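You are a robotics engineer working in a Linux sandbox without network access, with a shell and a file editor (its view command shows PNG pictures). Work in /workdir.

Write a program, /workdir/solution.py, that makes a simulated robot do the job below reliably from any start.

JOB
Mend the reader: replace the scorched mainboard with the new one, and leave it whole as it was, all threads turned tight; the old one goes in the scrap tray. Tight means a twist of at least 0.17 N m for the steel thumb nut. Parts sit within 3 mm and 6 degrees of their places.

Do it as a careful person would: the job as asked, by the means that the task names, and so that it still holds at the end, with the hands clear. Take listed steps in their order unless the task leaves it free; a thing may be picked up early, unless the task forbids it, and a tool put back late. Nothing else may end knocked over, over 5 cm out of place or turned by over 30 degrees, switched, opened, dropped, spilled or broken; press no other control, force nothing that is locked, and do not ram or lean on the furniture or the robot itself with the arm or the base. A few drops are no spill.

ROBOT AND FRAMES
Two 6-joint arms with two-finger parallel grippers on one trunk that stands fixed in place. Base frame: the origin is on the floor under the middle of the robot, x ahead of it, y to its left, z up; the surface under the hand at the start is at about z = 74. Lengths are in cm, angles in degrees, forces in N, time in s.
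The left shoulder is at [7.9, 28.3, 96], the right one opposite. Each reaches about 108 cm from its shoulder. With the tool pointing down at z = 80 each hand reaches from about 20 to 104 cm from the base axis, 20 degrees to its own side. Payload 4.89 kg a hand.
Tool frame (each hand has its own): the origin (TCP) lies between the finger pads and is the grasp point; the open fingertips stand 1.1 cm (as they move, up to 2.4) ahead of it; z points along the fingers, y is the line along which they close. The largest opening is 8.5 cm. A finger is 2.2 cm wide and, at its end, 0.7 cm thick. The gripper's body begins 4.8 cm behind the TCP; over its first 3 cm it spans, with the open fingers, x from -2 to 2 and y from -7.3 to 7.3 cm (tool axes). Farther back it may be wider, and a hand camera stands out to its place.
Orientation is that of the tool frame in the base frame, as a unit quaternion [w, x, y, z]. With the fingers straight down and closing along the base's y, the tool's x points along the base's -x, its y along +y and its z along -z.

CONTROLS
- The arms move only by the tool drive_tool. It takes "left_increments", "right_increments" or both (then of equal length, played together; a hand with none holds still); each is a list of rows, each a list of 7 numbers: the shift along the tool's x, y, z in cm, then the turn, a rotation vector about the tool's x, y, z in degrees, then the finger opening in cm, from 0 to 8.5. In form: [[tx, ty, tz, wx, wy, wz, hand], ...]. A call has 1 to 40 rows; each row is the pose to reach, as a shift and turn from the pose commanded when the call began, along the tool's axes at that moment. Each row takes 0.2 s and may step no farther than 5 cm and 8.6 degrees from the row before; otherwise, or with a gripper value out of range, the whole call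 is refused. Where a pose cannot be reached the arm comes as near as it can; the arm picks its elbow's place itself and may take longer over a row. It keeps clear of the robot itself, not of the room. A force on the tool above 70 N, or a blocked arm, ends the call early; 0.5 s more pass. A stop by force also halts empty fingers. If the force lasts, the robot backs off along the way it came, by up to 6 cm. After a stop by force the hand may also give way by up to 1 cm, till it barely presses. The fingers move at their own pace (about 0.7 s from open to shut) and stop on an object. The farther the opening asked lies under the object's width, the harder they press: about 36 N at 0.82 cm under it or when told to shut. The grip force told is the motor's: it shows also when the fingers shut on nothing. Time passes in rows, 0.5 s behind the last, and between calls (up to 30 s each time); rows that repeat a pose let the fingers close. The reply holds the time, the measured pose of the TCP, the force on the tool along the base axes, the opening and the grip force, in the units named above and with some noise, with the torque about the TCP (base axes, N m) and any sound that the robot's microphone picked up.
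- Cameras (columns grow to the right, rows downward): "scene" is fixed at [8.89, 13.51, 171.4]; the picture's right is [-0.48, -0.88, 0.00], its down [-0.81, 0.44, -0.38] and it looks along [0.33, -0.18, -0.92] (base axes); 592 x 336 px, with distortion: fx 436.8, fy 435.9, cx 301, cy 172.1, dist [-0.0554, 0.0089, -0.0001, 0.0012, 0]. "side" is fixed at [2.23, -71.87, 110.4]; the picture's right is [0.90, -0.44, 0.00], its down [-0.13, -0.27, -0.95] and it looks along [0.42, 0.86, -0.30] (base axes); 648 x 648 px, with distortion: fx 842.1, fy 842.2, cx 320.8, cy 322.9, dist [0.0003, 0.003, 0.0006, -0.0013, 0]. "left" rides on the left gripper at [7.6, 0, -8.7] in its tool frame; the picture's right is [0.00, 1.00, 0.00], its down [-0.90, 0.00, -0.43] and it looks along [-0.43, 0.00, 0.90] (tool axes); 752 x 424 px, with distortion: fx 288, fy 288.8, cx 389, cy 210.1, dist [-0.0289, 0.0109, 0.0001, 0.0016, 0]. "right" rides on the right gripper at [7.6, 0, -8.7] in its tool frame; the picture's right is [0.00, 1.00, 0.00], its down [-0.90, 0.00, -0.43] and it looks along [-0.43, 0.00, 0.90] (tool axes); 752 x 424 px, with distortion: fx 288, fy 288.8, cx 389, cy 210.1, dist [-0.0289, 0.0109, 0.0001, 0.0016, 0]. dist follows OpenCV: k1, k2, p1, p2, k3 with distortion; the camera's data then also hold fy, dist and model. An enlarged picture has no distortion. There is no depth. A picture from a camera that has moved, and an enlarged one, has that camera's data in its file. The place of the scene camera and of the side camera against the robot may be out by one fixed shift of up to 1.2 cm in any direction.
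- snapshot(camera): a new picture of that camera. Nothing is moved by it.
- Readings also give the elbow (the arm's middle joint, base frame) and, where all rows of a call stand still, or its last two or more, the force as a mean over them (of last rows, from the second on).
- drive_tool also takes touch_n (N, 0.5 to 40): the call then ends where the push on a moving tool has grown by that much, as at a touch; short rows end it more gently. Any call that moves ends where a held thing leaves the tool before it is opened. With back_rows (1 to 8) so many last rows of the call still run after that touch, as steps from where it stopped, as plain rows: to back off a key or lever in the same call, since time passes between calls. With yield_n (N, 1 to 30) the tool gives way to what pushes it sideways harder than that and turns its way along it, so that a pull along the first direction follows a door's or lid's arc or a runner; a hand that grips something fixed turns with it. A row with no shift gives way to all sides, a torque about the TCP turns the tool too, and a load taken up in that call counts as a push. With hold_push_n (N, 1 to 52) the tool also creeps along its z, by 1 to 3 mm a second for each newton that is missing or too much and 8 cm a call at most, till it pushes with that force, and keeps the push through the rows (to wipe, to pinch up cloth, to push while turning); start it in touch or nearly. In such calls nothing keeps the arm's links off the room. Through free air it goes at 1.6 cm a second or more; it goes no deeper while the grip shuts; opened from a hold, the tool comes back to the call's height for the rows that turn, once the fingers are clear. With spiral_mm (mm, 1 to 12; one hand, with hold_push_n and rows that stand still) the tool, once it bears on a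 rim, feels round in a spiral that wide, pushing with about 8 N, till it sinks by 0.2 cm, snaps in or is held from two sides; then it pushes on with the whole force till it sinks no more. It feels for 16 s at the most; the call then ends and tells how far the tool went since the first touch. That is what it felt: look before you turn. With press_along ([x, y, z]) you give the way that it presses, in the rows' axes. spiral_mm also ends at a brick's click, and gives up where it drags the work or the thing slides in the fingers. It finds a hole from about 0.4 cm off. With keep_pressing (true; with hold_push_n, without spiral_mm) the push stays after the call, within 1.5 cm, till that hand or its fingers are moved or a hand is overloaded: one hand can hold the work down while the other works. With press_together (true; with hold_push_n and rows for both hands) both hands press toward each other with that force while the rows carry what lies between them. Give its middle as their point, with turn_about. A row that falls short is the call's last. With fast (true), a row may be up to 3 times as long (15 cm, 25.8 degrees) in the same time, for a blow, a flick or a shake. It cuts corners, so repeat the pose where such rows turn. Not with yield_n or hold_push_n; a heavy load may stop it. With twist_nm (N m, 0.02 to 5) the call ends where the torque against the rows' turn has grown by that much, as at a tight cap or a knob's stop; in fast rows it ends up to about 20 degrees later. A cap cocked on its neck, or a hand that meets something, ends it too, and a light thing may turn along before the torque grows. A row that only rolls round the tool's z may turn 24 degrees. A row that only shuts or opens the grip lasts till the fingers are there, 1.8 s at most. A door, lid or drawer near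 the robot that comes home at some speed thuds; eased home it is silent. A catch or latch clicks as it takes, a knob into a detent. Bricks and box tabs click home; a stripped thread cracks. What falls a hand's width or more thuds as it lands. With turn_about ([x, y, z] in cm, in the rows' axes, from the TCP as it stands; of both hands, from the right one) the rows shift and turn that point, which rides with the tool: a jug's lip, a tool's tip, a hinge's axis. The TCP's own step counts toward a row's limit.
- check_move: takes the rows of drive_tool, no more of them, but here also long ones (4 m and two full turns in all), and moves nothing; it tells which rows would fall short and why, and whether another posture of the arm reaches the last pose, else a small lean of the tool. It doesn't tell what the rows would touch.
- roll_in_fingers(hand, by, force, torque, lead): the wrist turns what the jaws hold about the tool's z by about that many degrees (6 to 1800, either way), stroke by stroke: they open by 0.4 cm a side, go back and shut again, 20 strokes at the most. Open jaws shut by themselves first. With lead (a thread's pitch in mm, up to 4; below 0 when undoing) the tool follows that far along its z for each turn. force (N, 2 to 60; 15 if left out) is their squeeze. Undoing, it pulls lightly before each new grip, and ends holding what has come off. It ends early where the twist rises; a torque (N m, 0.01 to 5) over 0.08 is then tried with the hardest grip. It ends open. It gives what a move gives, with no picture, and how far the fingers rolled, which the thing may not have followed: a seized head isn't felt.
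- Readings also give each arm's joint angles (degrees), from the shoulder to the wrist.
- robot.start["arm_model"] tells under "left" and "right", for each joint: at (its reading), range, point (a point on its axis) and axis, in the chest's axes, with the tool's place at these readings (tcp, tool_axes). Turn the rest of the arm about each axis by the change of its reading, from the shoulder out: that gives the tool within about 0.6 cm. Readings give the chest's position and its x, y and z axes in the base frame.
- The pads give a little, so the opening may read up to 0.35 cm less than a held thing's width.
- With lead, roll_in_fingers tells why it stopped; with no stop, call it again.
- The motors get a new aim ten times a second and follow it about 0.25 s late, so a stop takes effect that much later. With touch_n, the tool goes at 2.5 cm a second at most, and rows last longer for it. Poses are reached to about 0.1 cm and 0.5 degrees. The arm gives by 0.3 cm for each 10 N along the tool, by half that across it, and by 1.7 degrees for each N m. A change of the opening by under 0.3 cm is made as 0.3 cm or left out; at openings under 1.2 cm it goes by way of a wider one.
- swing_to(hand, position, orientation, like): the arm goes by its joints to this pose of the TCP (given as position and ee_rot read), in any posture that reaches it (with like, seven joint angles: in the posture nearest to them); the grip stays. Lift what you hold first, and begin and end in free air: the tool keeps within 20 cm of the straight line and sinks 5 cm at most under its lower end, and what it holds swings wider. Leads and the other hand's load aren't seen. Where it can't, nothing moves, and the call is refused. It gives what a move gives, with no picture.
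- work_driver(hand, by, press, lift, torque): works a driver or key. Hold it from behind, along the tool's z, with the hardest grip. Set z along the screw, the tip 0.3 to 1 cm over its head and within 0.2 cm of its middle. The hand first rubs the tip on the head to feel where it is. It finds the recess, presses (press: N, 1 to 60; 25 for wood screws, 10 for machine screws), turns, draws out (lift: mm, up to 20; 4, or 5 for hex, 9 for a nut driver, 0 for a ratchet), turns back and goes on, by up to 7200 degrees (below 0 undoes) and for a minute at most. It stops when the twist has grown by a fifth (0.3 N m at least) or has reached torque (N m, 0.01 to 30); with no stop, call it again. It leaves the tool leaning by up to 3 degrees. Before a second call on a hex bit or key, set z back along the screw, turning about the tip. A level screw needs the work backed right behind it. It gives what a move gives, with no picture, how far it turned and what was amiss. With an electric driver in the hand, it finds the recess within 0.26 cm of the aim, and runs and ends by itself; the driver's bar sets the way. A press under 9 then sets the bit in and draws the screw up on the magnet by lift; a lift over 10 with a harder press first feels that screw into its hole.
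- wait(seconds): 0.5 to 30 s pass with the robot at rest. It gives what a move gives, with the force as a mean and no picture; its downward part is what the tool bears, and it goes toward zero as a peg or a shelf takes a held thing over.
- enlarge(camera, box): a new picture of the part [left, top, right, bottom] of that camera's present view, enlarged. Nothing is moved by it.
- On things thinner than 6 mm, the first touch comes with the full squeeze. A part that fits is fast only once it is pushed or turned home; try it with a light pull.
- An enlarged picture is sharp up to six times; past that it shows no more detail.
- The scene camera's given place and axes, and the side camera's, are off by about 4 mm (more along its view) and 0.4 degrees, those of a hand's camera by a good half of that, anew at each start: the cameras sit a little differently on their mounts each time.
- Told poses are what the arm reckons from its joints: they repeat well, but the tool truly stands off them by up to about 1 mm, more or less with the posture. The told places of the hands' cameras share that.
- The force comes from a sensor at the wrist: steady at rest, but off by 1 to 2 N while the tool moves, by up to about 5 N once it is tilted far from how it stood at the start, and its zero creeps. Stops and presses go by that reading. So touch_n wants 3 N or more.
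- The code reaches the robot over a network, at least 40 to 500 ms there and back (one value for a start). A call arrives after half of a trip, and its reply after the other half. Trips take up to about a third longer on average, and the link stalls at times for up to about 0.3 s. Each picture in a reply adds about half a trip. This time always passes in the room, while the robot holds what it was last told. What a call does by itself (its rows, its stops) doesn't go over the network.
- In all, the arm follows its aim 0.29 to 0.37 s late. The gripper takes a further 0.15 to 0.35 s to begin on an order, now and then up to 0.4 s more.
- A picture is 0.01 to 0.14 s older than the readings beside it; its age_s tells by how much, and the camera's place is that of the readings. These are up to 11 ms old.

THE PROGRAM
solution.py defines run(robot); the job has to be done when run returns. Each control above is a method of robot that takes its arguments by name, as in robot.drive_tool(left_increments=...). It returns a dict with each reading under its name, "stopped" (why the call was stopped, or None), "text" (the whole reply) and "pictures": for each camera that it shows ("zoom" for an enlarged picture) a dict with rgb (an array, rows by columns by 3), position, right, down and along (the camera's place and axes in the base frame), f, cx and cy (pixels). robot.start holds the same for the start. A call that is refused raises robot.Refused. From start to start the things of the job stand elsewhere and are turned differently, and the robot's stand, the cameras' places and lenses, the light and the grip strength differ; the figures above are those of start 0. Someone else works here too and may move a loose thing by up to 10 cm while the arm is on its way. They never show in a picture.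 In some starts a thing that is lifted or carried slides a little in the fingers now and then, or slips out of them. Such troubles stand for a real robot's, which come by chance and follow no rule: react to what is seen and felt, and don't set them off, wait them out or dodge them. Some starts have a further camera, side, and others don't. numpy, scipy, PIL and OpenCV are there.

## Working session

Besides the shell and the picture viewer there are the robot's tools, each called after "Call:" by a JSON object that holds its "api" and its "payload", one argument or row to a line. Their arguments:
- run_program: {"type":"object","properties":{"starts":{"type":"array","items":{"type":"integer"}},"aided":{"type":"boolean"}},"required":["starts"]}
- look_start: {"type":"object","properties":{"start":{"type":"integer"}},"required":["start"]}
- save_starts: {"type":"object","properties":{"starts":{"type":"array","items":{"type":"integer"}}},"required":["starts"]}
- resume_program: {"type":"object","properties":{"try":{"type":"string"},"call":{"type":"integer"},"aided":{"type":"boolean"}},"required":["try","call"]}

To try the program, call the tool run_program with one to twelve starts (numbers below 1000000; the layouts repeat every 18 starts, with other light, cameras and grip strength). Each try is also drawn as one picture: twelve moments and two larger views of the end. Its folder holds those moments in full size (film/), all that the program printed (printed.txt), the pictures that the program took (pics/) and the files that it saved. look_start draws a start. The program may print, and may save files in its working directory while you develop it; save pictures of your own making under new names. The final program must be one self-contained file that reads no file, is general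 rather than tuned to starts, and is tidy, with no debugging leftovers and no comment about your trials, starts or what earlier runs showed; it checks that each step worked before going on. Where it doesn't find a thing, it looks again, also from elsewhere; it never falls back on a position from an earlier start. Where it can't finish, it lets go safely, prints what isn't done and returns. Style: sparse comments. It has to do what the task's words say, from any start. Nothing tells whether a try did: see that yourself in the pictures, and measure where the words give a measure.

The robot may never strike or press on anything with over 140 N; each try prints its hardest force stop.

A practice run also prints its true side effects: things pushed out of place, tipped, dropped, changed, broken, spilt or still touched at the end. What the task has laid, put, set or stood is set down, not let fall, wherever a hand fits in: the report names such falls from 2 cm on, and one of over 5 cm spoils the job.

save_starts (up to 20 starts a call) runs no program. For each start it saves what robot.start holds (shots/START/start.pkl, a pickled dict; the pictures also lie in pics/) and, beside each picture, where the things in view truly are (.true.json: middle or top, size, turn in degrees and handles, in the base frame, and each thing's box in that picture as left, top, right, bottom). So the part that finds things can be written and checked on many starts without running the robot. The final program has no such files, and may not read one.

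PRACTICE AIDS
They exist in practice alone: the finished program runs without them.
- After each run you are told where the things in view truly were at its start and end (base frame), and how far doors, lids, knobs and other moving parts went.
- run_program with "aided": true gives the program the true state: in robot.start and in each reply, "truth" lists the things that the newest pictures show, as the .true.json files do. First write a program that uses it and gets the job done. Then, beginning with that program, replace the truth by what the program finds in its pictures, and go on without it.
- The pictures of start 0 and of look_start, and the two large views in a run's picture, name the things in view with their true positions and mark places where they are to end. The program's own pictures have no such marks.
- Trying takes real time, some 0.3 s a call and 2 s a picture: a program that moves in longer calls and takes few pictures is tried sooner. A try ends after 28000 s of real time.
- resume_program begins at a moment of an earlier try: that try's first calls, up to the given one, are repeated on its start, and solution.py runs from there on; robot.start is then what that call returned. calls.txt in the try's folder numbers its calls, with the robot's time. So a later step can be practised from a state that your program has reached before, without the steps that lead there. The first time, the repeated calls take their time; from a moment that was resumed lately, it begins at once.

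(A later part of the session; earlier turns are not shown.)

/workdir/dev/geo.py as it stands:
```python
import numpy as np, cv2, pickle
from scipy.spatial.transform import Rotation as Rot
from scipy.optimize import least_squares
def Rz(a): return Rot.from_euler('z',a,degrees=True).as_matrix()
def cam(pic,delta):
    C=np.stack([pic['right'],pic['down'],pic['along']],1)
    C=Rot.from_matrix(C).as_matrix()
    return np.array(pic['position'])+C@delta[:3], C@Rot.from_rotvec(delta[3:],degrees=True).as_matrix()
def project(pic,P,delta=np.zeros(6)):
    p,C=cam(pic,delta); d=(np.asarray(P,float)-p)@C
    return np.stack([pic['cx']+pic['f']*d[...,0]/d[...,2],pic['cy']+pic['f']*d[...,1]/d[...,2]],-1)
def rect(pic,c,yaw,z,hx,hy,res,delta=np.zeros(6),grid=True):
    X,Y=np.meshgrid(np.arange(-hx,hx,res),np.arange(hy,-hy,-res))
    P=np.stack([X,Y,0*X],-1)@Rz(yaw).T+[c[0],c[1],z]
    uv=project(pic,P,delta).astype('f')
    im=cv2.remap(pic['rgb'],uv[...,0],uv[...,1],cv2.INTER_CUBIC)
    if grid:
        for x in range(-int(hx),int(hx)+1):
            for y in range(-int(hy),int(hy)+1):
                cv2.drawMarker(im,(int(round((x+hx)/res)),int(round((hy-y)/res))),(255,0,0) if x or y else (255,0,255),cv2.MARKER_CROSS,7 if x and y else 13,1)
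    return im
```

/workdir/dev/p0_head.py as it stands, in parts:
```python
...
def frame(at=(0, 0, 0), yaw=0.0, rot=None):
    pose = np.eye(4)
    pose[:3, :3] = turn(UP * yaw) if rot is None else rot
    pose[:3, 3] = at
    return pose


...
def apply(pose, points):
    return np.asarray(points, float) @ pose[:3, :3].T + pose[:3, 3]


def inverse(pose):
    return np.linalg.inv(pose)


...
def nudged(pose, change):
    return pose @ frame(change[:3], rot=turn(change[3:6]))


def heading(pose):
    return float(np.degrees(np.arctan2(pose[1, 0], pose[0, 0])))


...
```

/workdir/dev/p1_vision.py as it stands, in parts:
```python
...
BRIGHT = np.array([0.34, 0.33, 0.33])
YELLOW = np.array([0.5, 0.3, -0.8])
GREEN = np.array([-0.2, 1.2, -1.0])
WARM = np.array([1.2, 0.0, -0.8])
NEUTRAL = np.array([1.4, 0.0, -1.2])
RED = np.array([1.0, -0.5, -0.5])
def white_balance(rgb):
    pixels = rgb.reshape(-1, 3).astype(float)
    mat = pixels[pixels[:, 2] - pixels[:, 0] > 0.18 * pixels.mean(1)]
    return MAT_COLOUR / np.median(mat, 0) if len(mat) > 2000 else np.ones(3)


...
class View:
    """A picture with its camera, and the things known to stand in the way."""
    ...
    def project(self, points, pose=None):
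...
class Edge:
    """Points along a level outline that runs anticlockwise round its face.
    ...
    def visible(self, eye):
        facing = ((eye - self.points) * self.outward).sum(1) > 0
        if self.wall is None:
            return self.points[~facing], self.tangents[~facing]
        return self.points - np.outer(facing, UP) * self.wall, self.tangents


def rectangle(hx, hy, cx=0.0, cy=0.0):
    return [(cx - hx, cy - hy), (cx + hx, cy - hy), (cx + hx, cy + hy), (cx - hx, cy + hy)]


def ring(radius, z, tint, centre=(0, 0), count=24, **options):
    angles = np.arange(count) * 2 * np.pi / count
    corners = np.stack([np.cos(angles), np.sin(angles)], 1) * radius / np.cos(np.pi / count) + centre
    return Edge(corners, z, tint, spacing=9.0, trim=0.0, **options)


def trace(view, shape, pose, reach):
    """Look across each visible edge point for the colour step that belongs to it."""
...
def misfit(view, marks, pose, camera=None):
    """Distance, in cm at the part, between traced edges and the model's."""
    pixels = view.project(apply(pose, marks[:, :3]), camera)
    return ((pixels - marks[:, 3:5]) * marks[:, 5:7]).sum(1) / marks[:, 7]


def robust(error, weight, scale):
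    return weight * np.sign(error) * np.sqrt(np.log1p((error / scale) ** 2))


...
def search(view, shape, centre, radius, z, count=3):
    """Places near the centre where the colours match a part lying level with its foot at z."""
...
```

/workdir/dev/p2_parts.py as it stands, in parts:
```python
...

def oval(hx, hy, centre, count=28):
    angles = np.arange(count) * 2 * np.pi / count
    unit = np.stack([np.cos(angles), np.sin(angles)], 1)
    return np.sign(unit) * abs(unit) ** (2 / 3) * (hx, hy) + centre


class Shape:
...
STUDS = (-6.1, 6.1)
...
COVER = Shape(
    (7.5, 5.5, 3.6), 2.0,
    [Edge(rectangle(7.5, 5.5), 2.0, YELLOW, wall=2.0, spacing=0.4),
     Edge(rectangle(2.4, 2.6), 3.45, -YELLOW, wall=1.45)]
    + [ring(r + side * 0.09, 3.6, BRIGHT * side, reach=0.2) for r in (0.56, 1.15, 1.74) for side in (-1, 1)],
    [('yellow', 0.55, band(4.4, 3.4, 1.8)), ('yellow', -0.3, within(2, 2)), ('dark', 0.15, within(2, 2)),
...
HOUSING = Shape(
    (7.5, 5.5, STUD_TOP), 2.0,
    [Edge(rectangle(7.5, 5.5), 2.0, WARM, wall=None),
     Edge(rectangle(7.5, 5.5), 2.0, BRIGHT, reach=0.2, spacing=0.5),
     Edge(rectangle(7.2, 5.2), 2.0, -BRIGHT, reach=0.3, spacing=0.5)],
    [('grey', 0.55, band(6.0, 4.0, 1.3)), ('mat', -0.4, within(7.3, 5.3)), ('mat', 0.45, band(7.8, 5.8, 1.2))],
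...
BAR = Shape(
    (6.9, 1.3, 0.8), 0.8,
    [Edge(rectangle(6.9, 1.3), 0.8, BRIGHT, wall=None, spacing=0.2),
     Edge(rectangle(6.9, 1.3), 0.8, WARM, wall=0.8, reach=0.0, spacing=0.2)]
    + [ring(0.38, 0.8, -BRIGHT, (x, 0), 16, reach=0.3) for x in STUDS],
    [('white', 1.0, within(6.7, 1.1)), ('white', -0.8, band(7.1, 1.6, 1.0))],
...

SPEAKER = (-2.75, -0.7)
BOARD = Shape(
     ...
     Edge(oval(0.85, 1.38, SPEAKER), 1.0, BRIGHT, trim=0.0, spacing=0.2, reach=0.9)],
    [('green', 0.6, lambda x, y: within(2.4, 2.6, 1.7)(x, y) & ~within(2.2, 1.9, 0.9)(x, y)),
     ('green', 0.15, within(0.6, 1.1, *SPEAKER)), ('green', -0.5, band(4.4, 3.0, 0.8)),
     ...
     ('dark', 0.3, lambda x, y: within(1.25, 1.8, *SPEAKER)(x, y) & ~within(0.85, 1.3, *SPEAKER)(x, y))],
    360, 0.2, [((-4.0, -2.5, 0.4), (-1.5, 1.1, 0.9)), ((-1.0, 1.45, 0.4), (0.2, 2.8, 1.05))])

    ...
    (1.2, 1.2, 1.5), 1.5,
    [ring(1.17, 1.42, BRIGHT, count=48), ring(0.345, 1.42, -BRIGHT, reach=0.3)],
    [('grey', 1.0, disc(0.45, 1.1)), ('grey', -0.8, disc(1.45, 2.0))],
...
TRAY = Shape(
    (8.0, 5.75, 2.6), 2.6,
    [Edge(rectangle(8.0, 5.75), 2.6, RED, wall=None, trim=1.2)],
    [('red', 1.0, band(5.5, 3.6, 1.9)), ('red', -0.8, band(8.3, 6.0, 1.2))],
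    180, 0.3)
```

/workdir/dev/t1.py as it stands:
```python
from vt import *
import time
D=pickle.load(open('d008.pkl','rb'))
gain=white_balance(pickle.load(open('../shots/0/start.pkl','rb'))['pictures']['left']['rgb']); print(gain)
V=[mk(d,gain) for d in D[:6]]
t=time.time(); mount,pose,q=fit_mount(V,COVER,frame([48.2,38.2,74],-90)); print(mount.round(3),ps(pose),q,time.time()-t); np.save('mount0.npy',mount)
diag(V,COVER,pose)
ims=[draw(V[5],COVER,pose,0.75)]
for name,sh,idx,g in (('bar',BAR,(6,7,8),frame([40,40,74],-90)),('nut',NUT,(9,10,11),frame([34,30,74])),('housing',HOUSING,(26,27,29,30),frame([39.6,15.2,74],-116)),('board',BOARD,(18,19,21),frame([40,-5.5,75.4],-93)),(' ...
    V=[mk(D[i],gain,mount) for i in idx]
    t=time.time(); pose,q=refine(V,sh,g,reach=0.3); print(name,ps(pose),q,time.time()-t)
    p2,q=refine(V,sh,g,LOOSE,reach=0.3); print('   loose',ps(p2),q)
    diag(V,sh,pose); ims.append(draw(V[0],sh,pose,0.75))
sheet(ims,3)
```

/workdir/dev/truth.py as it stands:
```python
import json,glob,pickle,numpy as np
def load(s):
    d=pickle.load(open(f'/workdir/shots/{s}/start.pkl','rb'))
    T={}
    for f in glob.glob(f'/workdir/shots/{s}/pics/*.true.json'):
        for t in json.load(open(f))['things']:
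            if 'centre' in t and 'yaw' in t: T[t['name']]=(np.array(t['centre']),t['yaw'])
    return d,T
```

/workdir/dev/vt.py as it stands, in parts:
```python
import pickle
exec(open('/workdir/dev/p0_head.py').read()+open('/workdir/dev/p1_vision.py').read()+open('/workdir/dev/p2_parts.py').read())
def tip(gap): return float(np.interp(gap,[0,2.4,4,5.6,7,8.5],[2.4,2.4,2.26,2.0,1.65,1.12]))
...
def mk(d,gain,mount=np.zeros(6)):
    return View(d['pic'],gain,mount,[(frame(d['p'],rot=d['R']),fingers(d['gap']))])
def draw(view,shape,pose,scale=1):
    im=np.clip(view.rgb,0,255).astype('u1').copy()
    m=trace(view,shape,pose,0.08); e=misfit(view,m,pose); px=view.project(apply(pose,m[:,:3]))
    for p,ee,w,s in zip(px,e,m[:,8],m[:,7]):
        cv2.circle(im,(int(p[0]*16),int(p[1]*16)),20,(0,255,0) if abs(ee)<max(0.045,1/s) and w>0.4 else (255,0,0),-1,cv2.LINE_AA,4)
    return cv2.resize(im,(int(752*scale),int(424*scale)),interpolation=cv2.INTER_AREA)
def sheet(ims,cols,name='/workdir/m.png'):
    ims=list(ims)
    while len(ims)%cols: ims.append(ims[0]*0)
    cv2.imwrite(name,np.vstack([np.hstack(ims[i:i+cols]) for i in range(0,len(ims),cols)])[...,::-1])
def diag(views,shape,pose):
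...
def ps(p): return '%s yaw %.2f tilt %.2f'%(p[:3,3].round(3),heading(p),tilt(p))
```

View /workdir/m.png

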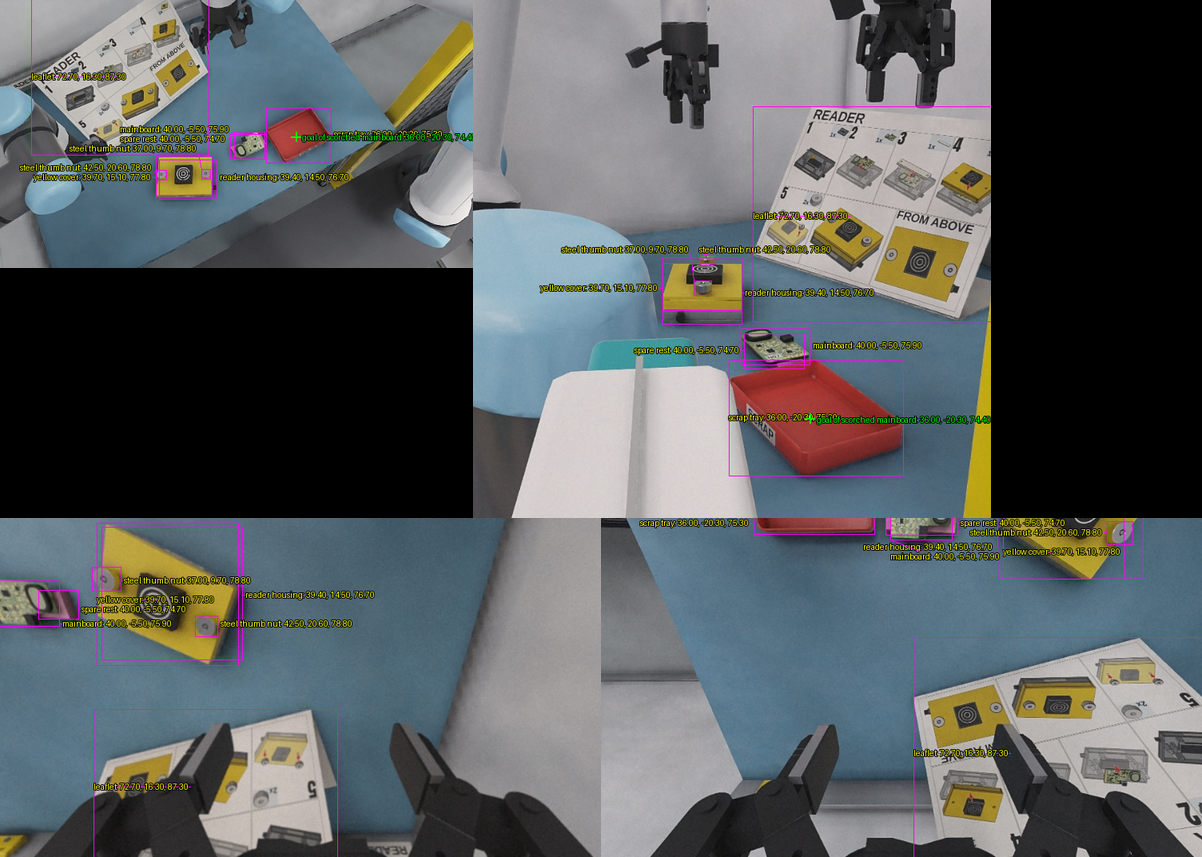

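```bash
cd /workdir/dev; cat > t2.py <<'E'
from vt import *
import geo
D=pickle.load(open('d008.pkl','rb'))
mount=np.load('mount0.npy'); print(mount)
ims=[]
for i in (26,29):
    ims.append(geo.rect(D[i]['pic'],(39.6,15.2),-116.5,76.0,9,6.5,0.025,mount))
sheet(ims,2)
E
python t2.py; python t1.py >/dev/null; python t2.py
```

```text
[ 0.03276946 -0.11591518 -0.07101544  0.08860373 -0.22549898  0.55428024]
[ 0.03276946 -0.11591518 -0.07101544  0.08860373 -0.22549898  0.55428024]
```

View /workdir/m.png

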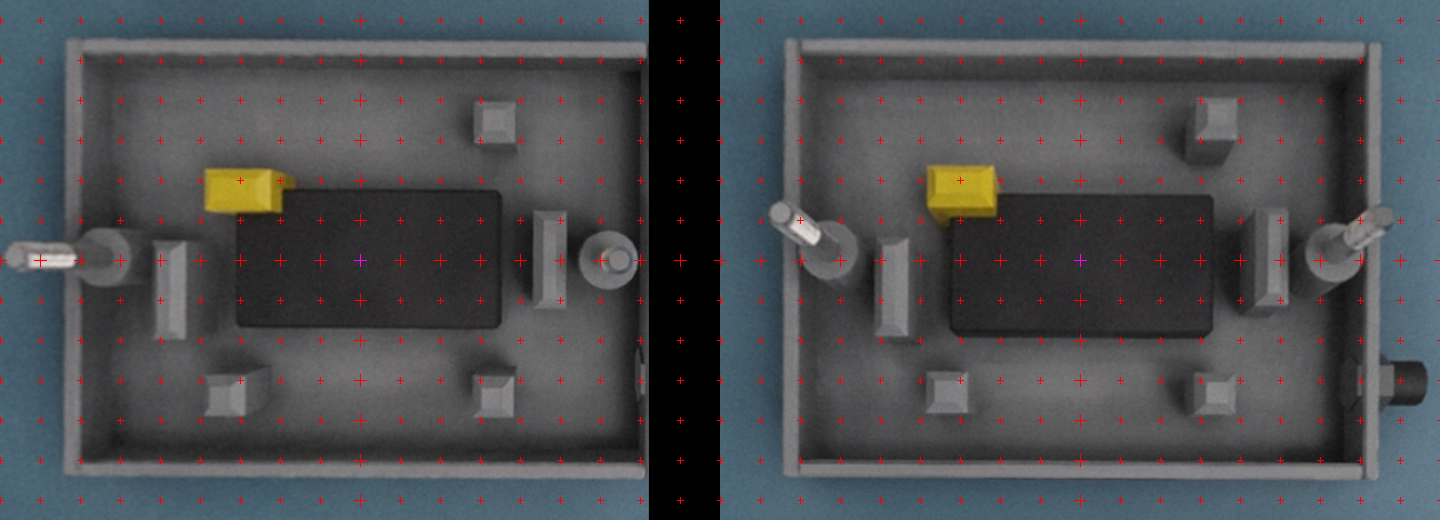

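```bash
cd /workdir/dev; cat > bundle.py <<'E'
from vt import *
import copy
D=pickle.load(open('d008.pkl','rb'))
gain=white_balance(pickle.load(open('../shots/0/start.pkl','rb'))['pictures']['left']['rgb'])
def bundle(groups,mount0,fixm=False):
    # groups: (builder, p0, views, pose0, perview)
    xs=[np.array(mount0)]+[np.r_[0,0,0,g[1]] for g in groups]
    cuts=np.cumsum([len(x) for x in xs])[:-1]; x=np.concatenate(xs)
    for span in (0.3,0.2,0.12,0.08,0.08):
        parts=np.split(x,cuts); M=[]
        for g,p in zip(groups,parts[1:]):
            sh=g[0](*p[3:]); pose=g[3]@frame([*p[:2],0],p[2])
            for v in g[2]:
                v.pose=nudged(v.told,parts[0]); 
                m=trace(v,sh,pose,span)
                # jacobian of local points wrt params by nearest match
                eye=apply(inverse(pose),v.eye)
                base=np.vstack([e.visible(eye)[0] for e in sh.edges]); ids=np.concatenate([[k]*len(e.visible(eye)[0]) for k,e in enumerate(sh.edges)])
                idx=np.array([np.argmin(np.linalg.norm(base-q,axis=1)) for q in m[:,:3]],int)
                J=[]
                for k in range(len(p)-3):
                    q=p[3:].copy(); q[k]+=1e-6
                    b2=np.vstack([e.visible(eye)[0] for e in g[0](*q).edges]); J.append(((b2-base)/1e-6)[idx] if len(b2)==len(base) else 0*base[idx])
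                M.append((v,m,np.array(J).reshape(-1,len(m),3),p[3:].copy()))
        def err(x):
            parts=np.split(x,cuts); out=[]; i=0
            for g,p in zip(groups,parts[1:]):
                pose=g[3]@frame([*p[:2],0],p[2])
                for _ in g[2]:
                    v,m,J,p0=M[i]; i+=1
                    mm=m.copy(); mm[:,:3]+=np.tensordot(p[3:]-p0,J,1)
                    out.append(robust(misfit(v,mm,pose,nudged(v.told,parts[0])),m[:,8],max(0.02,span/5)))
                out.append((p[3:]-g[1])*3)
            out.append((parts[0]-mount0)*(1000 if fixm else 0)); out.append(parts[0]/0.3)
            return np.concatenate(out)
        x=least_squares(err,x,x_scale='jac',max_nfev=20).x
    parts=np.split(x,cuts); print('mount',parts[0].round(3))
    res=[]
    for g,p in zip(groups,parts[1:]):
        pose=g[3]@frame([*p[:2],0],p[2]); print(g[0].__name__,ps(pose),p[3:].round(3))
        for v in g[2]: v.pose=nudged(v.told,parts[0])
        diag(g[2],g[0](*p[3:]),pose); res.append((g[0](*p[3:]),pose))
    return parts[0],res
def housing(ox,oy,oz,ix,iy,iz):
    s=copy.copy(HOUSING); s.edges=[Edge(rectangle(ox,oy),oz,WARM,wall=None,spacing=.31),Edge(rectangle(ix,iy),iz,-BRIGHT,spacing=0.31,trim=0.4)]; return s
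def cover(bx,by,bz,r1,r2,r3,w,rz,cz):
    s=copy.copy(COVER); s.edges=[Edge(rectangle(7.5,5.5),cz,YELLOW,wall=2.0,spacing=0.41),Edge(rectangle(bx,by),bz,-YELLOW,wall=bz-2.0,spacing=.31)]+[ring(r+side*w,rz,BRIGHT*side,reach=0.2) for r in (r1,r2,r3) for side in (-1,1)]; return s
def bar(hx,hy,z,r):
    s=copy.copy(BAR); s.edges=[Edge(rectangle(hx,hy),z,BRIGHT,wall=None,spacing=0.21)]+[ring(r,z,-BRIGHT,(x,0),16,reach=0.3) for x in STUDS]; return s
if __name__=='__main__':
    V=lambda idx:[mk(D[i],gain) for i in idx]
    G=[(cover,[2.4,2.6,3.45,.56,1.15,1.74,.09,3.6,2.0],V(range(6)),frame([48.25,38.15,74],-90.5)),
       (housing,[7.45,5.45,2,7.08,5.08,2],V(range(12,18)),frame([39.6,15.2,74],-116.5)),
       (bar,[6.9,1.3,.8,.38],V((6,7,8)),frame([40,40,74],-90.5))]
    bundle(G,np.load('mount0.npy'))
    bundle([(housing,[7.45,5.45,2,7.08,5.08,2],V(range(26,32)),frame([39.6,15.2,74],-116.5))],np.load('mount0.npy'))
E
time python bundle.py
```

```text
mount [ 0.017 -0.118 -0.037  0.131 -0.164  0.357]
cover [48.258 38.136 74.   ] yaw -90.66 tilt 0.00 [2.399 2.599 3.34  0.556 1.155 1.754 0.083 3.583 1.948]
  edge 0 -0.003/0.012(66/66) +0.004/0.008(66/66) -0.006/0.006(66/66) +0.005/0.005(69/69) -0.029/0.041(85/85) +0.006/0.008(106/106)
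  edge 1 +0.002/0.024(58/58) +0.002/0.009(37/37) +0.001/0.010(58/58) -0.001/0.004(43/43) +0.004/0.008(58/58) -0.003/0.005(58/58)
  edge 2 +0.003/0.021(24/24) +0.009/0.011(24/24) -0.001/0.008(24/24) -0.005/0.011(24/24) -0.005/0.004(24/24) -0.004/0.006(24/24)
  edge 3 -0.001/0.021(24/24) -0.005/0.012(24/24) +0.001/0.007(24/24) +0.002/0.006(24/24) +0.002/0.006(24/24) +0.002/0.003(24/24)
  edge 4 +0.002/0.024(24/24) +0.008/0.009(24/24) +0.001/0.009(24/24) -0.001/0.007(24/24) -0.001/0.004(24/24) -0.003/0.006(24/24)
  edge 5 -0.004/0.021(24/24) -0.004/0.010(22/22) +0.003/0.005(24/24) +0.002/0.012(24/24) -0.001/0.007(24/24) +0.002/0.003(24/24)
  edge 6 +0.005/0.023(24/24) +0.009/0.011(18/18) +0.002/0.009(24/24) -0.002/0.006(24/24) -0.003/0.004(24/24) -0.002/0.006(24/24)
  edge 7 -0.004/0.023(24/24) -0.003/0.009(18/18) -0.001/0.011(24/24) +0.003/0.011(24/24) -0.002/0.006(24/24) +0.002/0.003(24/24)
housing [39.665 15.113 74.   ] yaw -116.56 tilt 0.00 [7.501 5.502 1.867 7.095 5.093 1.924]
  edge 0 +0.005/0.012(122/122) +0.007/0.009(147/150) -0.004/0.009(122/122) -0.006/0.014(152/152) -0.003/0.016(120/122) +0.002/0.008(152/152)
  edge 1 +0.006/0.027(141/142) +0.005/0.028(135/135) -0.007/0.026(125/125) -0.013/0.025(134/134) +0.018/0.026(112/112) -0.001/0.017(134/134)
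bar [40.065 39.996 74.   ] yaw -90.74 tilt 0.00 [6.889 1.305 0.749 0.368]
  edge 0 -0.001/0.006(134/134) +0.006/0.004(83/83) -0.002/0.003(83/83)
  edge 1 -0.005/0.005(16/16) -0.003/0.031(16/16) +0.003/0.011(16/16)
  edge 2 +0.007/0.007(16/16) -0.000/0.015(16/16) -0.005/0.014(16/16)
mount [ 0.008 -0.094  0.23   0.214 -0.107  0.198]
housing [39.629 15.107 74.   ] yaw -116.44 tilt 0.00 [7.36  5.384 2.006 6.964 4.979 2.055]
  edge 0 +0.009/0.017(120/120) +0.008/0.012(144/146) +0.006/0.017(120/120) +0.003/0.013(148/148) -0.004/0.008(118/120) -0.009/0.011(148/148)
  edge 1 +0.001/0.039(110/110) +0.005/0.021(131/131) +0.010/0.031(110/110) -0.005/0.015(130/130) +0.024/0.033(110/110) -0.013/0.015(130/130)
real	0m8.410s
user	0m13.826s
sys	0m0.090s
```

```bash
cd /workdir/dev; cat > t2.py <<'E'
from vt import *
import geo
D=pickle.load(open('d008.pkl','rb'))
mount=np.array([ 0.017,-0.118,-0.09,0.131,-0.164,0.357])
ims=[]
for i in (18,21):
    ims.append(geo.rect(D[i]['pic'],(40,-5.5),-93,75.8,5,3.5,0.02,mount))
for i in (12,15):
    ims.append(geo.rect(D[i]['pic'],(39.66,15.11),-116.5,76.0,5,3.5,0.02,mount))
ims.append(cv2.resize(D[24]['pic']['rgb'],(620,350))[:,60:560])
ims.append(cv2.resize(D[22]['pic']['rgb'],(620,350))[:,60:560])
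sheet(ims,3)
E
python t2.py
```

```text
(no output)
```

View /workdir/m.png

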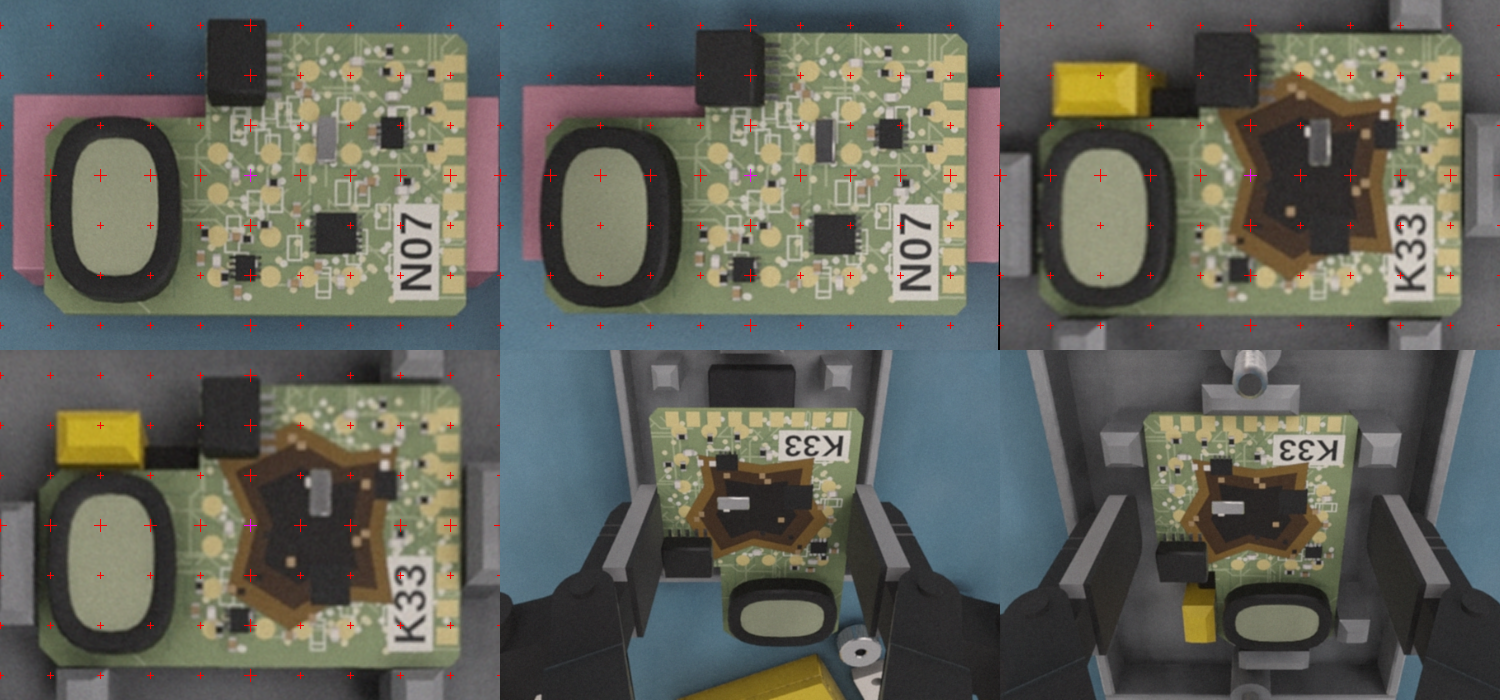

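```bash
cd /workdir/dev; cat > t3.py <<'E'
from bundle import *
def ov(hx,hy,centre,e,count=28):
    angles = np.arange(count) * 2 * np.pi / count+0.1
    unit = np.stack([np.cos(angles), np.sin(angles)], 1)
    return np.sign(unit) * abs(unit) ** e * (hx, hy) + centre
def board(hx,hy,z,cx,cy,ox,oy,oz,e):
    s=copy.copy(BOARD)
    o=dict(closed=False,trim=0.0,spacing=0.151)
    s.edges=[Edge([(3.9,hy),(0.7,hy)],z,GREEN,**o),Edge([(hx,-2.5),(hx,2.5)],z,GREEN,**o),Edge([(-3.7,-hy),(3.9,-hy)],z,GREEN,**o),Edge([(-hx,0.7),(-hx,-2.3)],z,GREEN,**o),
      Edge(ov(ox,oy,(cx,cy),e),oz,BRIGHT,trim=0.0,spacing=9)]
    return s
def nut(r,z,r2,z2):
    s=copy.copy(NUT); s.edges=[ring(r,z,BRIGHT,count=48),ring(r2,z2,-BRIGHT)]; return s
V=lambda idx:[mk(D[i],gain) for i in idx]
m=np.array([ 0.017,-0.118,-0.09,0.131,-0.164,0.357])
p=[4.2,2.8,.4,-2.8,-0.8,.85,1.38,1.03,0.7]
_,r=bundle([(board,p,V((18,19,20,21)),frame([40,-5.6,75.4],-93))],m,True)
ims=[draw(v,*r[0],0.7) for v in [mk(D[i],gain,m) for i in (18,21)]]
_,r=bundle([(board,p,V(range(12,18)),frame([39.65,15.1,75.6],-116.5))],m,True)
ims+=[draw(v,*r[0],0.7) for v in [mk(D[i],gain,m) for i in (22,)]]
_,r=bundle([(nut,[1.17,1.42,.345,1.42],V((9,10,11)),frame([34,30,74]))],m,True)
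ims+=[draw(v,*r[0],0.7) for v in [mk(D[i],gain,m) for i in (9,10)]]
D2=pickle.load(open('d010.pkl','rb'))
ims.append(cv2.resize(D2[4]['pic']['rgb'],ims[0].shape[1::-1]))
sheet(ims,3)
E
python t3.py
```

```text
mount [ 0.019 -0.118 -0.09   0.131 -0.164  0.357]
board [40.025 -5.608 75.4  ] yaw -93.31 tilt 0.00 [ 4.226  2.829  0.365 -2.711 -0.861  0.834  1.337  0.894  0.71 ]
  edge 0 +0.013/0.002(21/21) -0.018/0.002(21/21) -0.004/0.002(21/21) +0.005/0.002(21/21)
  edge 1 -0.003/0.004(33/33) +0.011/0.003(33/33) -0.001/0.004(33/33) -0.005/0.003(33/33)
  edge 2 +0.002/0.003(50/50) -0.002/0.003(50/50) +0.031/0.007(50/50) -0.014/0.004(50/50)
  edge 3 +0.004/0.005(19/19) -0.004/0.003(19/19) -0.000/0.003(19/19)
  edge 4 +0.003/0.005(28/28) -0.000/0.005(28/28) +0.003/0.008(28/28) -0.006/0.005(28/28)
mount [ 0.016 -0.118 -0.09   0.131 -0.164  0.357]
board [39.682 15.122 75.6  ] yaw -116.67 tilt 0.00 [ 4.234  2.835  0.345 -2.707 -0.86   0.839  1.343  0.848  0.708]
  edge 0 +0.005/0.006(21/21) -0.002/0.009(21/21) -0.006/0.006(21/21) -0.010/0.008(21/21) +0.009/0.006(21/21) +0.004/0.011(21/21)
  edge 1 +0.004/0.005(33/33) -0.001/0.008(33/33) -0.002/0.007(33/33) +0.001/0.007(33/33) +0.010/0.007(33/33) -0.018/0.006(33/33)
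  edge 2 -0.011/0.005(50/50) +0.010/0.009(43/50) -0.003/0.009(50/50) +0.012/0.012(50/50) -0.011/0.011(50/50) +0.001/0.004(50/50)
  edge 3 +0.010/0.014(10/19) -0.009/0.008(14/19) -0.003/0.006(19/19) +0.012/0.015(19/19)
  edge 4 -0.003/0.006(28/28) +0.003/0.004(28/28) -0.002/0.003(28/28) +0.002/0.013(28/28) +0.003/0.010(28/28) -0.003/0.011(28/28)
mount [ 0.017 -0.118 -0.09   0.131 -0.164  0.357]
nut [34.052 29.954 74.   ] yaw -6.19 tilt 0.00 [1.201 1.349 0.351 1.342]
  edge 0 -0.007/0.018(48/48) -0.007/0.012(48/48) -0.007/0.010(48/48)
  edge 1 +0.002/0.012(24/24) -0.002/0.010(24/24) -0.002/0.008(24/24)
```

View /workdir/m.png

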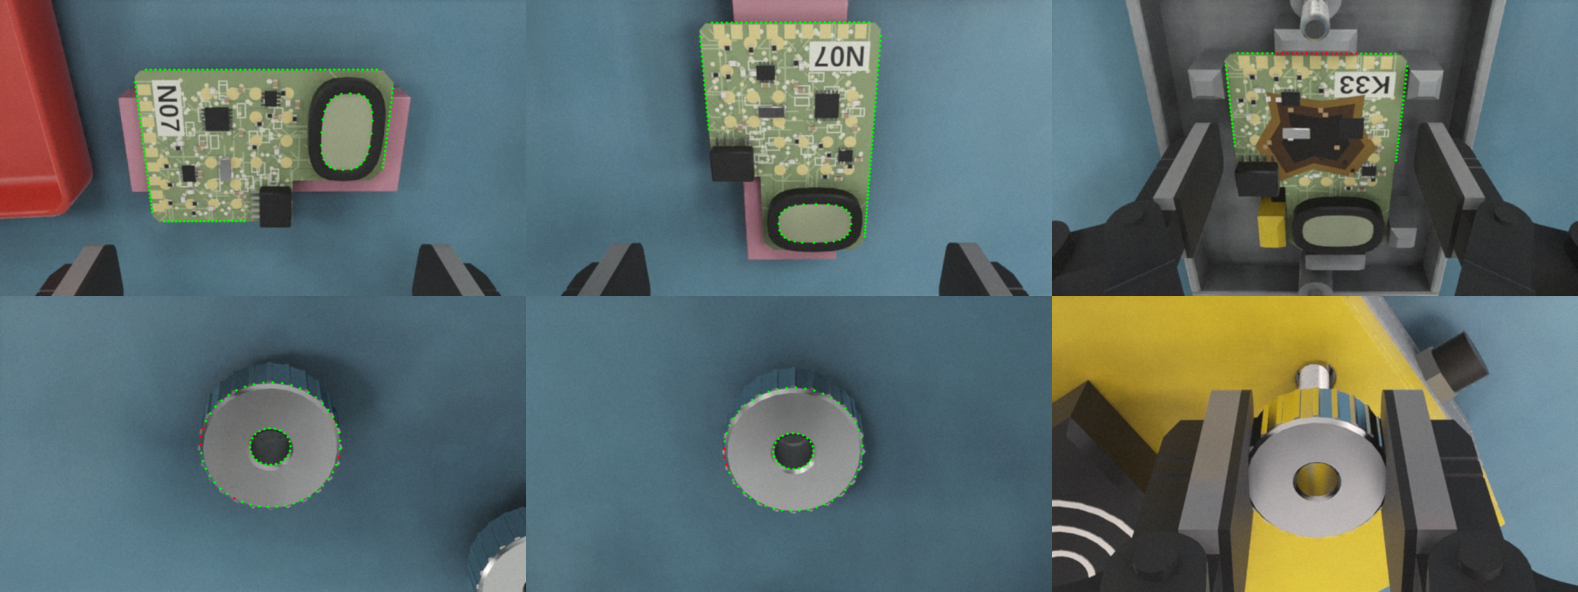

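```bash
cd /workdir/dev; python - <<'E'
s=open('p2_parts.py').read()
s=s.replace("""def oval(hx, hy, centre, count=28):
    angles = np.arange(count) * 2 * np.pi / count
    unit = np.stack([np.cos(angles), np.sin(angles)], 1)
    return np.sign(unit) * abs(unit) ** (2 / 3) * (hx, hy) + centre
""","""def oval(hx, hy, centre, count=28):
    angles = (np.arange(count) + 0.5) * 2 * np.pi / count
    unit = np.stack([np.cos(angles), np.sin(angles)], 1)
    return np.sign(unit) * abs(unit) ** 0.71 * (hx, hy) + centre
""")
s=s.replace("Edge(rectangle(2.4, 2.6), 3.45, -YELLOW, wall=1.45)]","Edge(rectangle(2.4, 2.6), 3.39, -YELLOW, wall=1.39)]")
s=s.replace("ring(r + side * 0.09, 3.6, BRIGHT * side, reach=0.2) for r in (0.56, 1.15, 1.74)","ring(r + side * 0.083, 3.63, BRIGHT * side, reach=0.12) for r in (0.556, 1.155, 1.754)")
s=s.replace("""    [Edge(rectangle(7.5, 5.5), 2.0, WARM, wall=None),
     Edge(rectangle(7.5, 5.5), 2.0, BRIGHT, reach=0.2, spacing=0.5),
     Edge(rectangle(7.2, 5.2), 2.0, -BRIGHT, reach=0.3, spacing=0.5)],""","""    [Edge(rectangle(7.5, 5.5), 1.92, WARM, wall=None),
     Edge(rectangle(7.1, 5.1), 1.97, -BRIGHT, reach=0.3, spacing=0.5, trim=0.4)],""")
s=s.replace("""    [Edge(rectangle(6.9, 1.3), 0.8, BRIGHT, wall=None, spacing=0.2),
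     Edge(rectangle(6.9, 1.3), 0.8, WARM, wall=0.8, reach=0.0, spacing=0.2)]
    + [ring(0.38,""","""    [Edge(rectangle(6.9, 1.3), 0.8, BRIGHT, wall=None, spacing=0.2)]
    + [ring(0.37,""")
a=s.index("SPEAKER = "); b=s.index("    [('green', 0.6")
s=s[:a]+"""SPEAKER = (-2.71, -0.86)
BOARD = Shape(
    (4.2, 2.8, 1.05), 0.4,
    [Edge(side, 0.39, GREEN, closed=False, trim=0.0, spacing=0.15)
     for side in ([(3.9, 2.81), (0.6, 2.81)], [(4.21, -2.5), (4.21, 2.5)],
                  [(-3.7, -2.81), (3.9, -2.81)], [(-4.21, 0.7), (-4.21, -2.3)])]
    + [Edge(oval(0.835, 1.335, SPEAKER), 0.92, BRIGHT, trim=0.0, spacing=9.0, reach=0.9)],
"""+s[b:]
s=s.replace("[((-4.0, -2.5, 0.4), (-1.5, 1.1, 0.9)),","[((-3.9, -2.5, 0.4), (-1.5, 0.8, 0.85)),")
s=s.replace("[ring(1.17, 1.42, BRIGHT, count=48), ring(0.345, 1.42, -BRIGHT, reach=0.3)]","[ring(1.19, 1.39, STEEL, count=48), ring(0.35, 1.39, -STEEL, reach=0.3)]")
open('p2_parts.py','w').write(s)
s=open('p1_vision.py').read()
s=s.replace("NEUTRAL = np.array([1.4, 0.0, -1.2])","STEEL = np.array([0.8, -0.7, 0.7])")
open('p1_vision.py','w').write(s)
E
cat > t4.py <<'E'
from vt import *
from truth import load
import time,sys
for s in range(int(sys.argv[1]),int(sys.argv[2])):
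    d,T=load(s); pic=d['pictures']['scene']; v=View(pic,white_balance(pic['rgb']))
    out=[]; t=time.time()
    for name,sh,z,dy in (('yellow cover',COVER,76,0),('scrap tray',TRAY,74,0),('mainboard',BOARD,75.4,-90)):
        c=search(v,sh,(65,0),(42,45),z)
        e=[np.linalg.norm(p[:2,3]-T[name][0][:2]) for p,_ in c]
        out.append('%s e%.1f y%4.0f s%.2f next %.2f%s'%(name[:5],e[0],(heading(c[0][0])-T[name][1]-dy+sh.period/2)%sh.period-sh.period/2,c[0][1],c[1][1],' !!' if e[0]>2.5 else '   '))
    print(s,' | '.join(out),'%.1f'%(time.time()-t))
E
python t4.py 0 36
```

```text
0 yello e0.8 y  -3 s0.81 next 0.45    | scrap e0.1 y   0 s0.99 next 0.38    | mainb e0.6 y  -3 s0.82 next 0.68    2.6
1 yello e1.1 y   1 s0.72 next 0.38    | scrap e1.4 y   0 s0.98 next 0.38    | mainb e1.3 y  -2 s0.72 next 0.53    2.5
2 yello e0.7 y   0 s0.77 next 0.42    | scrap e0.5 y  -1 s1.00 next 0.39    | mainb e0.3 y  -1 s0.80 next 0.63    2.4
3 yello e1.0 y   2 s0.73 next 0.39    | scrap e1.0 y   0 s0.98 next 0.38    | mainb e1.0 y   1 s0.64 next 0.51    2.4
4 yello e0.8 y   1 s0.78 next 0.48    | scrap e0.6 y   0 s1.00 next 0.39    | mainb e0.8 y  -2 s0.70 next 0.59    2.5
5 yello e0.9 y   0 s0.79 next 0.40    | scrap e1.5 y   0 s1.00 next 0.37    | mainb e1.2 y  -3 s0.85 next 0.50    2.5
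6 yello e1.2 y  -3 s0.49 next 0.39    | scrap e0.4 y   3 s0.61 next 0.37    | mainb e1.3 y -81 s0.57 next 0.53    2.3
7 yello e0.6 y  -1 s0.81 next 0.41    | scrap e0.3 y   0 s0.87 next 0.39    | mainb e0.6 y  -3 s0.84 next 0.48    2.4
8 yello e0.8 y   2 s0.71 next 0.39    | scrap e1.4 y   0 s0.81 next 0.35    | mainb e1.0 y   1 s0.66 next 0.64    2.3
9 yello e0.2 y   0 s0.78 next 0.40    | scrap e0.6 y   0 s0.54 next 0.35    | mainb e0.6 y  -4 s0.86 next 0.47    2.3
10 yello e0.6 y   3 s0.75 next 0.49    | scrap e0.6 y   0 s0.92 next 0.43    | mainb e0.5 y  -1 s0.90 next 0.60    2.4
11 yello e0.4 y   3 s0.74 next 0.44    | scrap e0.6 y   0 s0.87 next 0.35    | mainb e0.7 y  -2 s0.82 next 0.46    2.4
12 yello e0.6 y  -3 s0.75 next 0.41    | scrap e0.9 y  -2 s0.99 next 0.38    | mainb e0.6 y   0 s0.74 next 0.53    2.4
13 yello e1.0 y  -1 s0.80 next 0.42    | scrap e0.9 y   0 s1.00 next 0.39    | mainb e0.7 y   0 s0.74 next 0.54    2.5
14 yello e0.5 y  -1 s0.76 next 0.41    | scrap e0.7 y  -2 s0.98 next 0.40    | mainb e0.6 y  -2 s0.82 next 0.55    2.4
15 yello e0.8 y  -1 s0.78 next 0.41    | scrap e0.7 y   0 s1.00 next 0.38    | mainb e0.8 y   2 s0.74 next 0.55    2.4
16 yello e0.9 y  -1 s0.70 next 0.46    | scrap e0.8 y   1 s0.99 next 0.38    | mainb e0.7 y  -2 s0.79 next 0.62    2.4
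17 yello e0.2 y   3 s0.78 next 0.41    | scrap e1.0 y   0 s0.68 next 0.34    | mainb e0.4 y  -4 s0.80 next 0.53    2.4
18 yello e0.5 y  -3 s0.78 next 0.41    | scrap e0.4 y   0 s0.98 next 0.38    | mainb e0.4 y  -3 s0.72 next 0.52    2.4
19 yello e1.1 y   1 s0.79 next 0.41    | scrap e1.3 y   0 s0.98 next 0.39    | mainb e1.1 y  -2 s0.89 next 0.53    2.3
20 yello e0.7 y   0 s0.81 next 0.39    | scrap e1.0 y  -1 s1.00 next 0.38    | mainb e0.5 y  -1 s0.88 next 0.59    2.3
21 yello e0.8 y   2 s0.73 next 0.39    | scrap e1.0 y   0 s0.98 next 0.37    | mainb e1.0 y  -5 s0.70 next 0.53    2.3
22 yello e0.9 y   1 s0.77 next 0.42    | scrap e1.0 y   0 s0.99 next 0.39    | mainb e0.9 y  -2 s0.75 next 0.55    2.3
23 yello e1.2 y   0 s0.75 next 0.41    | scrap e1.4 y   0 s1.00 next 0.38    | mainb e1.0 y  -3 s0.74 next 0.58    2.4
24 yello e0.2 y   3 s0.75 next 0.43    | scrap e0.4 y  -3 s0.98 next 0.39    | mainb e0.5 y   3 s0.76 next 0.46    2.3
25 yello e0.9 y  -1 s0.73 next 0.46    | scrap e1.3 y   0 s1.00 next 0.40    | mainb e3.9 y-159 s0.76 next 0.66 !! 2.3
26 yello e1.6 y   2 s0.71 next 0.39    | scrap e1.1 y   0 s0.89 next 0.39    | mainb e1.3 y   1 s0.63 next 0.60    2.2
27 yello e0.3 y   0 s0.74 next 0.39    | scrap e0.2 y   0 s1.00 next 0.39    | mainb e0.6 y  -4 s0.53 next 0.50    2.3
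28 yello e0.5 y   3 s0.77 next 0.41    | scrap e0.5 y   0 s0.93 next 0.37    | mainb e0.2 y  -1 s0.82 next 0.54    2.2
29 yello e1.2 y   2 s0.79 next 0.43    | scrap e1.4 y   0 s1.00 next 0.37    | mainb e1.1 y  -2 s0.81 next 0.51    2.2
30 yello e1.0 y  -3 s0.76 next 0.43    | scrap e1.1 y  -2 s0.99 next 0.38    | mainb e0.7 y   0 s0.77 next 0.58    2.2
31 yello e1.0 y  -1 s0.79 next 0.42    | scrap e1.1 y   0 s1.00 next 0.39    | mainb e1.1 y   0 s0.81 next 0.56    2.2
32 yello e0.8 y  -1 s0.76 next 0.44    | scrap e0.8 y  -2 s0.99 next 0.40    | mainb e0.6 y  -2 s0.77 next 0.61    2.2
33 yello e0.9 y  -1 s0.75 next 0.39    | scrap e0.8 y   0 s0.99 next 0.37    | mainb e0.6 y  -4 s0.71 next 0.60    2.2
34 yello e0.6 y  -1 s0.73 next 0.40    | scrap e0.2 y   1 s0.97 next 0.37    | mainb e0.4 y  -2 s0.67 next 0.57    2.2
35 yello e1.0 y   3 s0.78 next 0.46    | scrap e2.6 y -90 s0.43 next 0.41 !! | mainb e0.6 y  -4 s0.89 next 0.61    2.3
```

```bash
cd /workdir; grep -n "changed by\|torque grew" runs/00[3-7]*/printed.txt | cut -c1-230 | head -20; sed -n 1,60p dev/e9.py
```

```text
runs/005_start0/printed.txt:4:go 207.0 [39.99 30.04 76.57] yaw 0.0 gap 2.39 gf 22.0 F [ 0.1 -0.2  0.3] T [0.04 0.02 0.  ] stopped in row 7 (left hand): the force on the tool changed by as much as was asked; the commanded pose now 
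runs/005_start0/printed.txt:30:go 228.5 [36.98  9.71 80.58] yaw 106.5 gap 2.32 gf 36.6 F [-0.3  0.4  0.5] T [ 0.02  0.03 -0.02] stopped in row 3 (left hand): the force on the tool changed by as much as was asked; the commanded pos
runs/005_start0/printed.txt:40:go 241.3 [36.96  9.73 80.64] yaw 106.3 gap 2.32 gf 35.8 F [-0.7 -0.2  1.5] T [0.15 0.01 0.  ] stopped in row 3 (left hand): the force on the tool changed by as much as was asked; the commanded pose n
runs/005_start0/printed.txt:50:go 254.4 [36.96  9.73 80.74] yaw 106.4 gap 2.32 gf 35.9 F [-0.2  0.   1.4] T [ 0.11  0.07 -0.01] stopped in row 3 (left hand): the force on the tool changed by as much as was asked; the commanded pos
runs/005_start0/printed.txt:60:go 267.2 [36.97  9.75 80.81] yaw 106.4 gap 2.32 gf 35.5 F [-0.5 -0.1  1. ] T [ 0.11  0.04 -0.01] stopped in row 3 (left hand): the force on the tool changed by as much as was asked; the commanded pos
runs/005_start0/printed.txt:70:go 280.1 [37.    9.67 80.93] yaw 106.3 gap 2.32 gf 35.9 F [ 0.6 -0.7  1.3] T [0.13 0.08 0.02] stopped in row 3 (left hand): the force on the tool changed by as much as was asked; the commanded pose n
runs/005_start0/printed.txt:80:go 292.9 [36.99  9.67 81.02] yaw 106.3 gap 2.32 gf 36.6 F [-0.2 -0.3  0.8] T [ 0.14  0.09 -0.01] stopped in row 3 (left hand): the force on the tool changed by as much as was asked; the commanded pos
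runs/005_start0/printed.txt:90:go 306.0 [36.96  9.68 81.13] yaw 106.3 gap 2.32 gf 36.1 F [0.1 0.3 0.4] T [ 0.05  0.11 -0.03] stopped in row 3 (left hand): the force on the tool changed by as much as was asked; the commanded pose n
runs/006_start0/printed.txt:5:go 329.4 [34.01 30.07 76.48] yaw 0.1 gap 2.32 gf 36.3 F [ 0.  -0.2  0.6] T [0.04 0.04 0.  ] stopped in row 7 (left hand): the force on the tool changed by as much 
runs/006_start0/printed.txt:27:go 350.1 [50.06 32.93 78.47] yaw 0.1 gap 4.8 gf 36.4 F [-0.9  0.   1.3] T [-0.12 -0.09 -0.05] stopped in row 7 (left hand): the force on the tool changed by as much 
runs/007_start0/printed.txt:6:go 383.6 [38.   40.02 75.15] yaw -0.1 gap 8.53 gf 0.1 F [ 1.  -0.4  1.6] T [0.07 0.14 0.  ] stopped in row 26 (left hand): the force on the tool changed by as muc 
runs/007_start0/printed.txt:12:go 393.7 [37.98 39.94 75.67] yaw -0.1 gap 7.04 gf 0.1 F [ 1.  -0.5  1.3] T [0.09 0.14 0.  ] stopped in row 21 (left hand): the force on the tool changed by as muc 
runs/007_start0/printed.txt:18:go 403.0 [37.99 39.95 76.01] yaw -0.1 gap 5.64 gf 0.0 F [ 0.5 -1.   1.2] T [ 0.16  0.08 -0.01] stopped in row 18 (left hand): the force on the tool changed by as muc 
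runs/007_start0/printed.txt:24:go 412.0 [38.02 40.   76.27] yaw -0.1 gap 4.05 gf 0.0 F [ 0.4 -0.3  1.3] T [0.04 0.05 0.01] stopped in row 15 (left hand): the force on the tool changed by as muc 
runs/007_start0/printed.txt:30:go 420.4 [38.01 39.95 76.42] yaw -0.1 gap 2.44 gf 0.0 F [ 0.6 -0.2  1. ] T [ 0.05  0.08 -0.01] stopped in row 13 (left hand): the force on the tool changed by as muc 
runs/007_start0/printed.txt:36:go 428.9 [37.96 40.04 76.42] yaw -0.1 gap 0.0 gf 26.1 F [ 0.4 -0.2  1.4] T [ 0.03  0.07 -0.02] stopped in row 13 (left hand): the force on the tool changed by as muc 
runs/007_start0/printed.txt:51:go 451.7 [40.13 40.05 76.52] yaw 89.9 gap 2.6 gf 35.7 F [ 0.7 -0.1  1.8] T [ 0.1   0.09 -0.02] stopped in row 8 (left hand): the force on the tool changed by as much 
def brief(r):
    print('   ', [(t['name'][:6], t['centre'], t['yaw'], t['tilt']) for t in r['truth'] if t['name'] in ('reader housing', 'yellow cover') or (t['name'] == 'steel thumb nut' and t['centre'][2] > 77)])
def run(robot):
    A = Arm(robot, 'left'); A.grip = 0
    for i in range(9):
        A.set(3.4)
        j7 = A.r['left_joint angles'][6]
        roll(A, j7 - 165, 0, 3.4)
        A.set(0)
        r = roll(A, 320, 0.089, 0, twist_nm=0.1); brief(r)
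        if r['stopped']: break
    robot.wait(seconds=0.5)
    A.set(3.4)
    j7 = A.r['left_joint angles'][6]
    roll(A, j7 - 100, 0, 3.4)
    A.set(0)
    for k in range(24):
        r = A.drive([[0, 0, 0, 0, 0, 2, 0], [0, 0, 0, 0, 0, 4, 0], [0, 0, 0, 0, 0, 4, 0]], hold_push_n=20, keep_pressing=True); A.log('t'); brief(r)
```

```bash
cd /workdir/dev; cat > t5.py <<'E'
from vt import *
from truth import load
ims=[]
for s in (0,3,6,9,11,15,16,17,5):
    d,T=load(s); pic=d['pictures']['scene']; v=View(pic,white_balance(pic['rgb']))
    c,y=T['leaflet']; P=frame([c[0],c[1],74],y)
    im=np.clip(v.rgb,0,255).astype('u1').copy()
    pts=apply(P,[(-21,-9.65,0),(21,-9.65,0),(21,9.65,26.5),(-21,9.65,26.5)])
    cv2.polylines(im,[v.project(pts).astype('i')],True,(255,0,0),1)
    ims.append(cv2.resize(im,(520,295),interpolation=cv2.INTER_AREA))
sheet(ims,3)
E
python t5.py
```

```text
Traceback (most recent call last):
  File "/workdir/dev/t5.py", line 6, in <module>
    c,y=T['leaflet']; P=frame([c[0],c[1],74],y)
        ~^^^^^^^^^^^
KeyError: 'leaflet'
```

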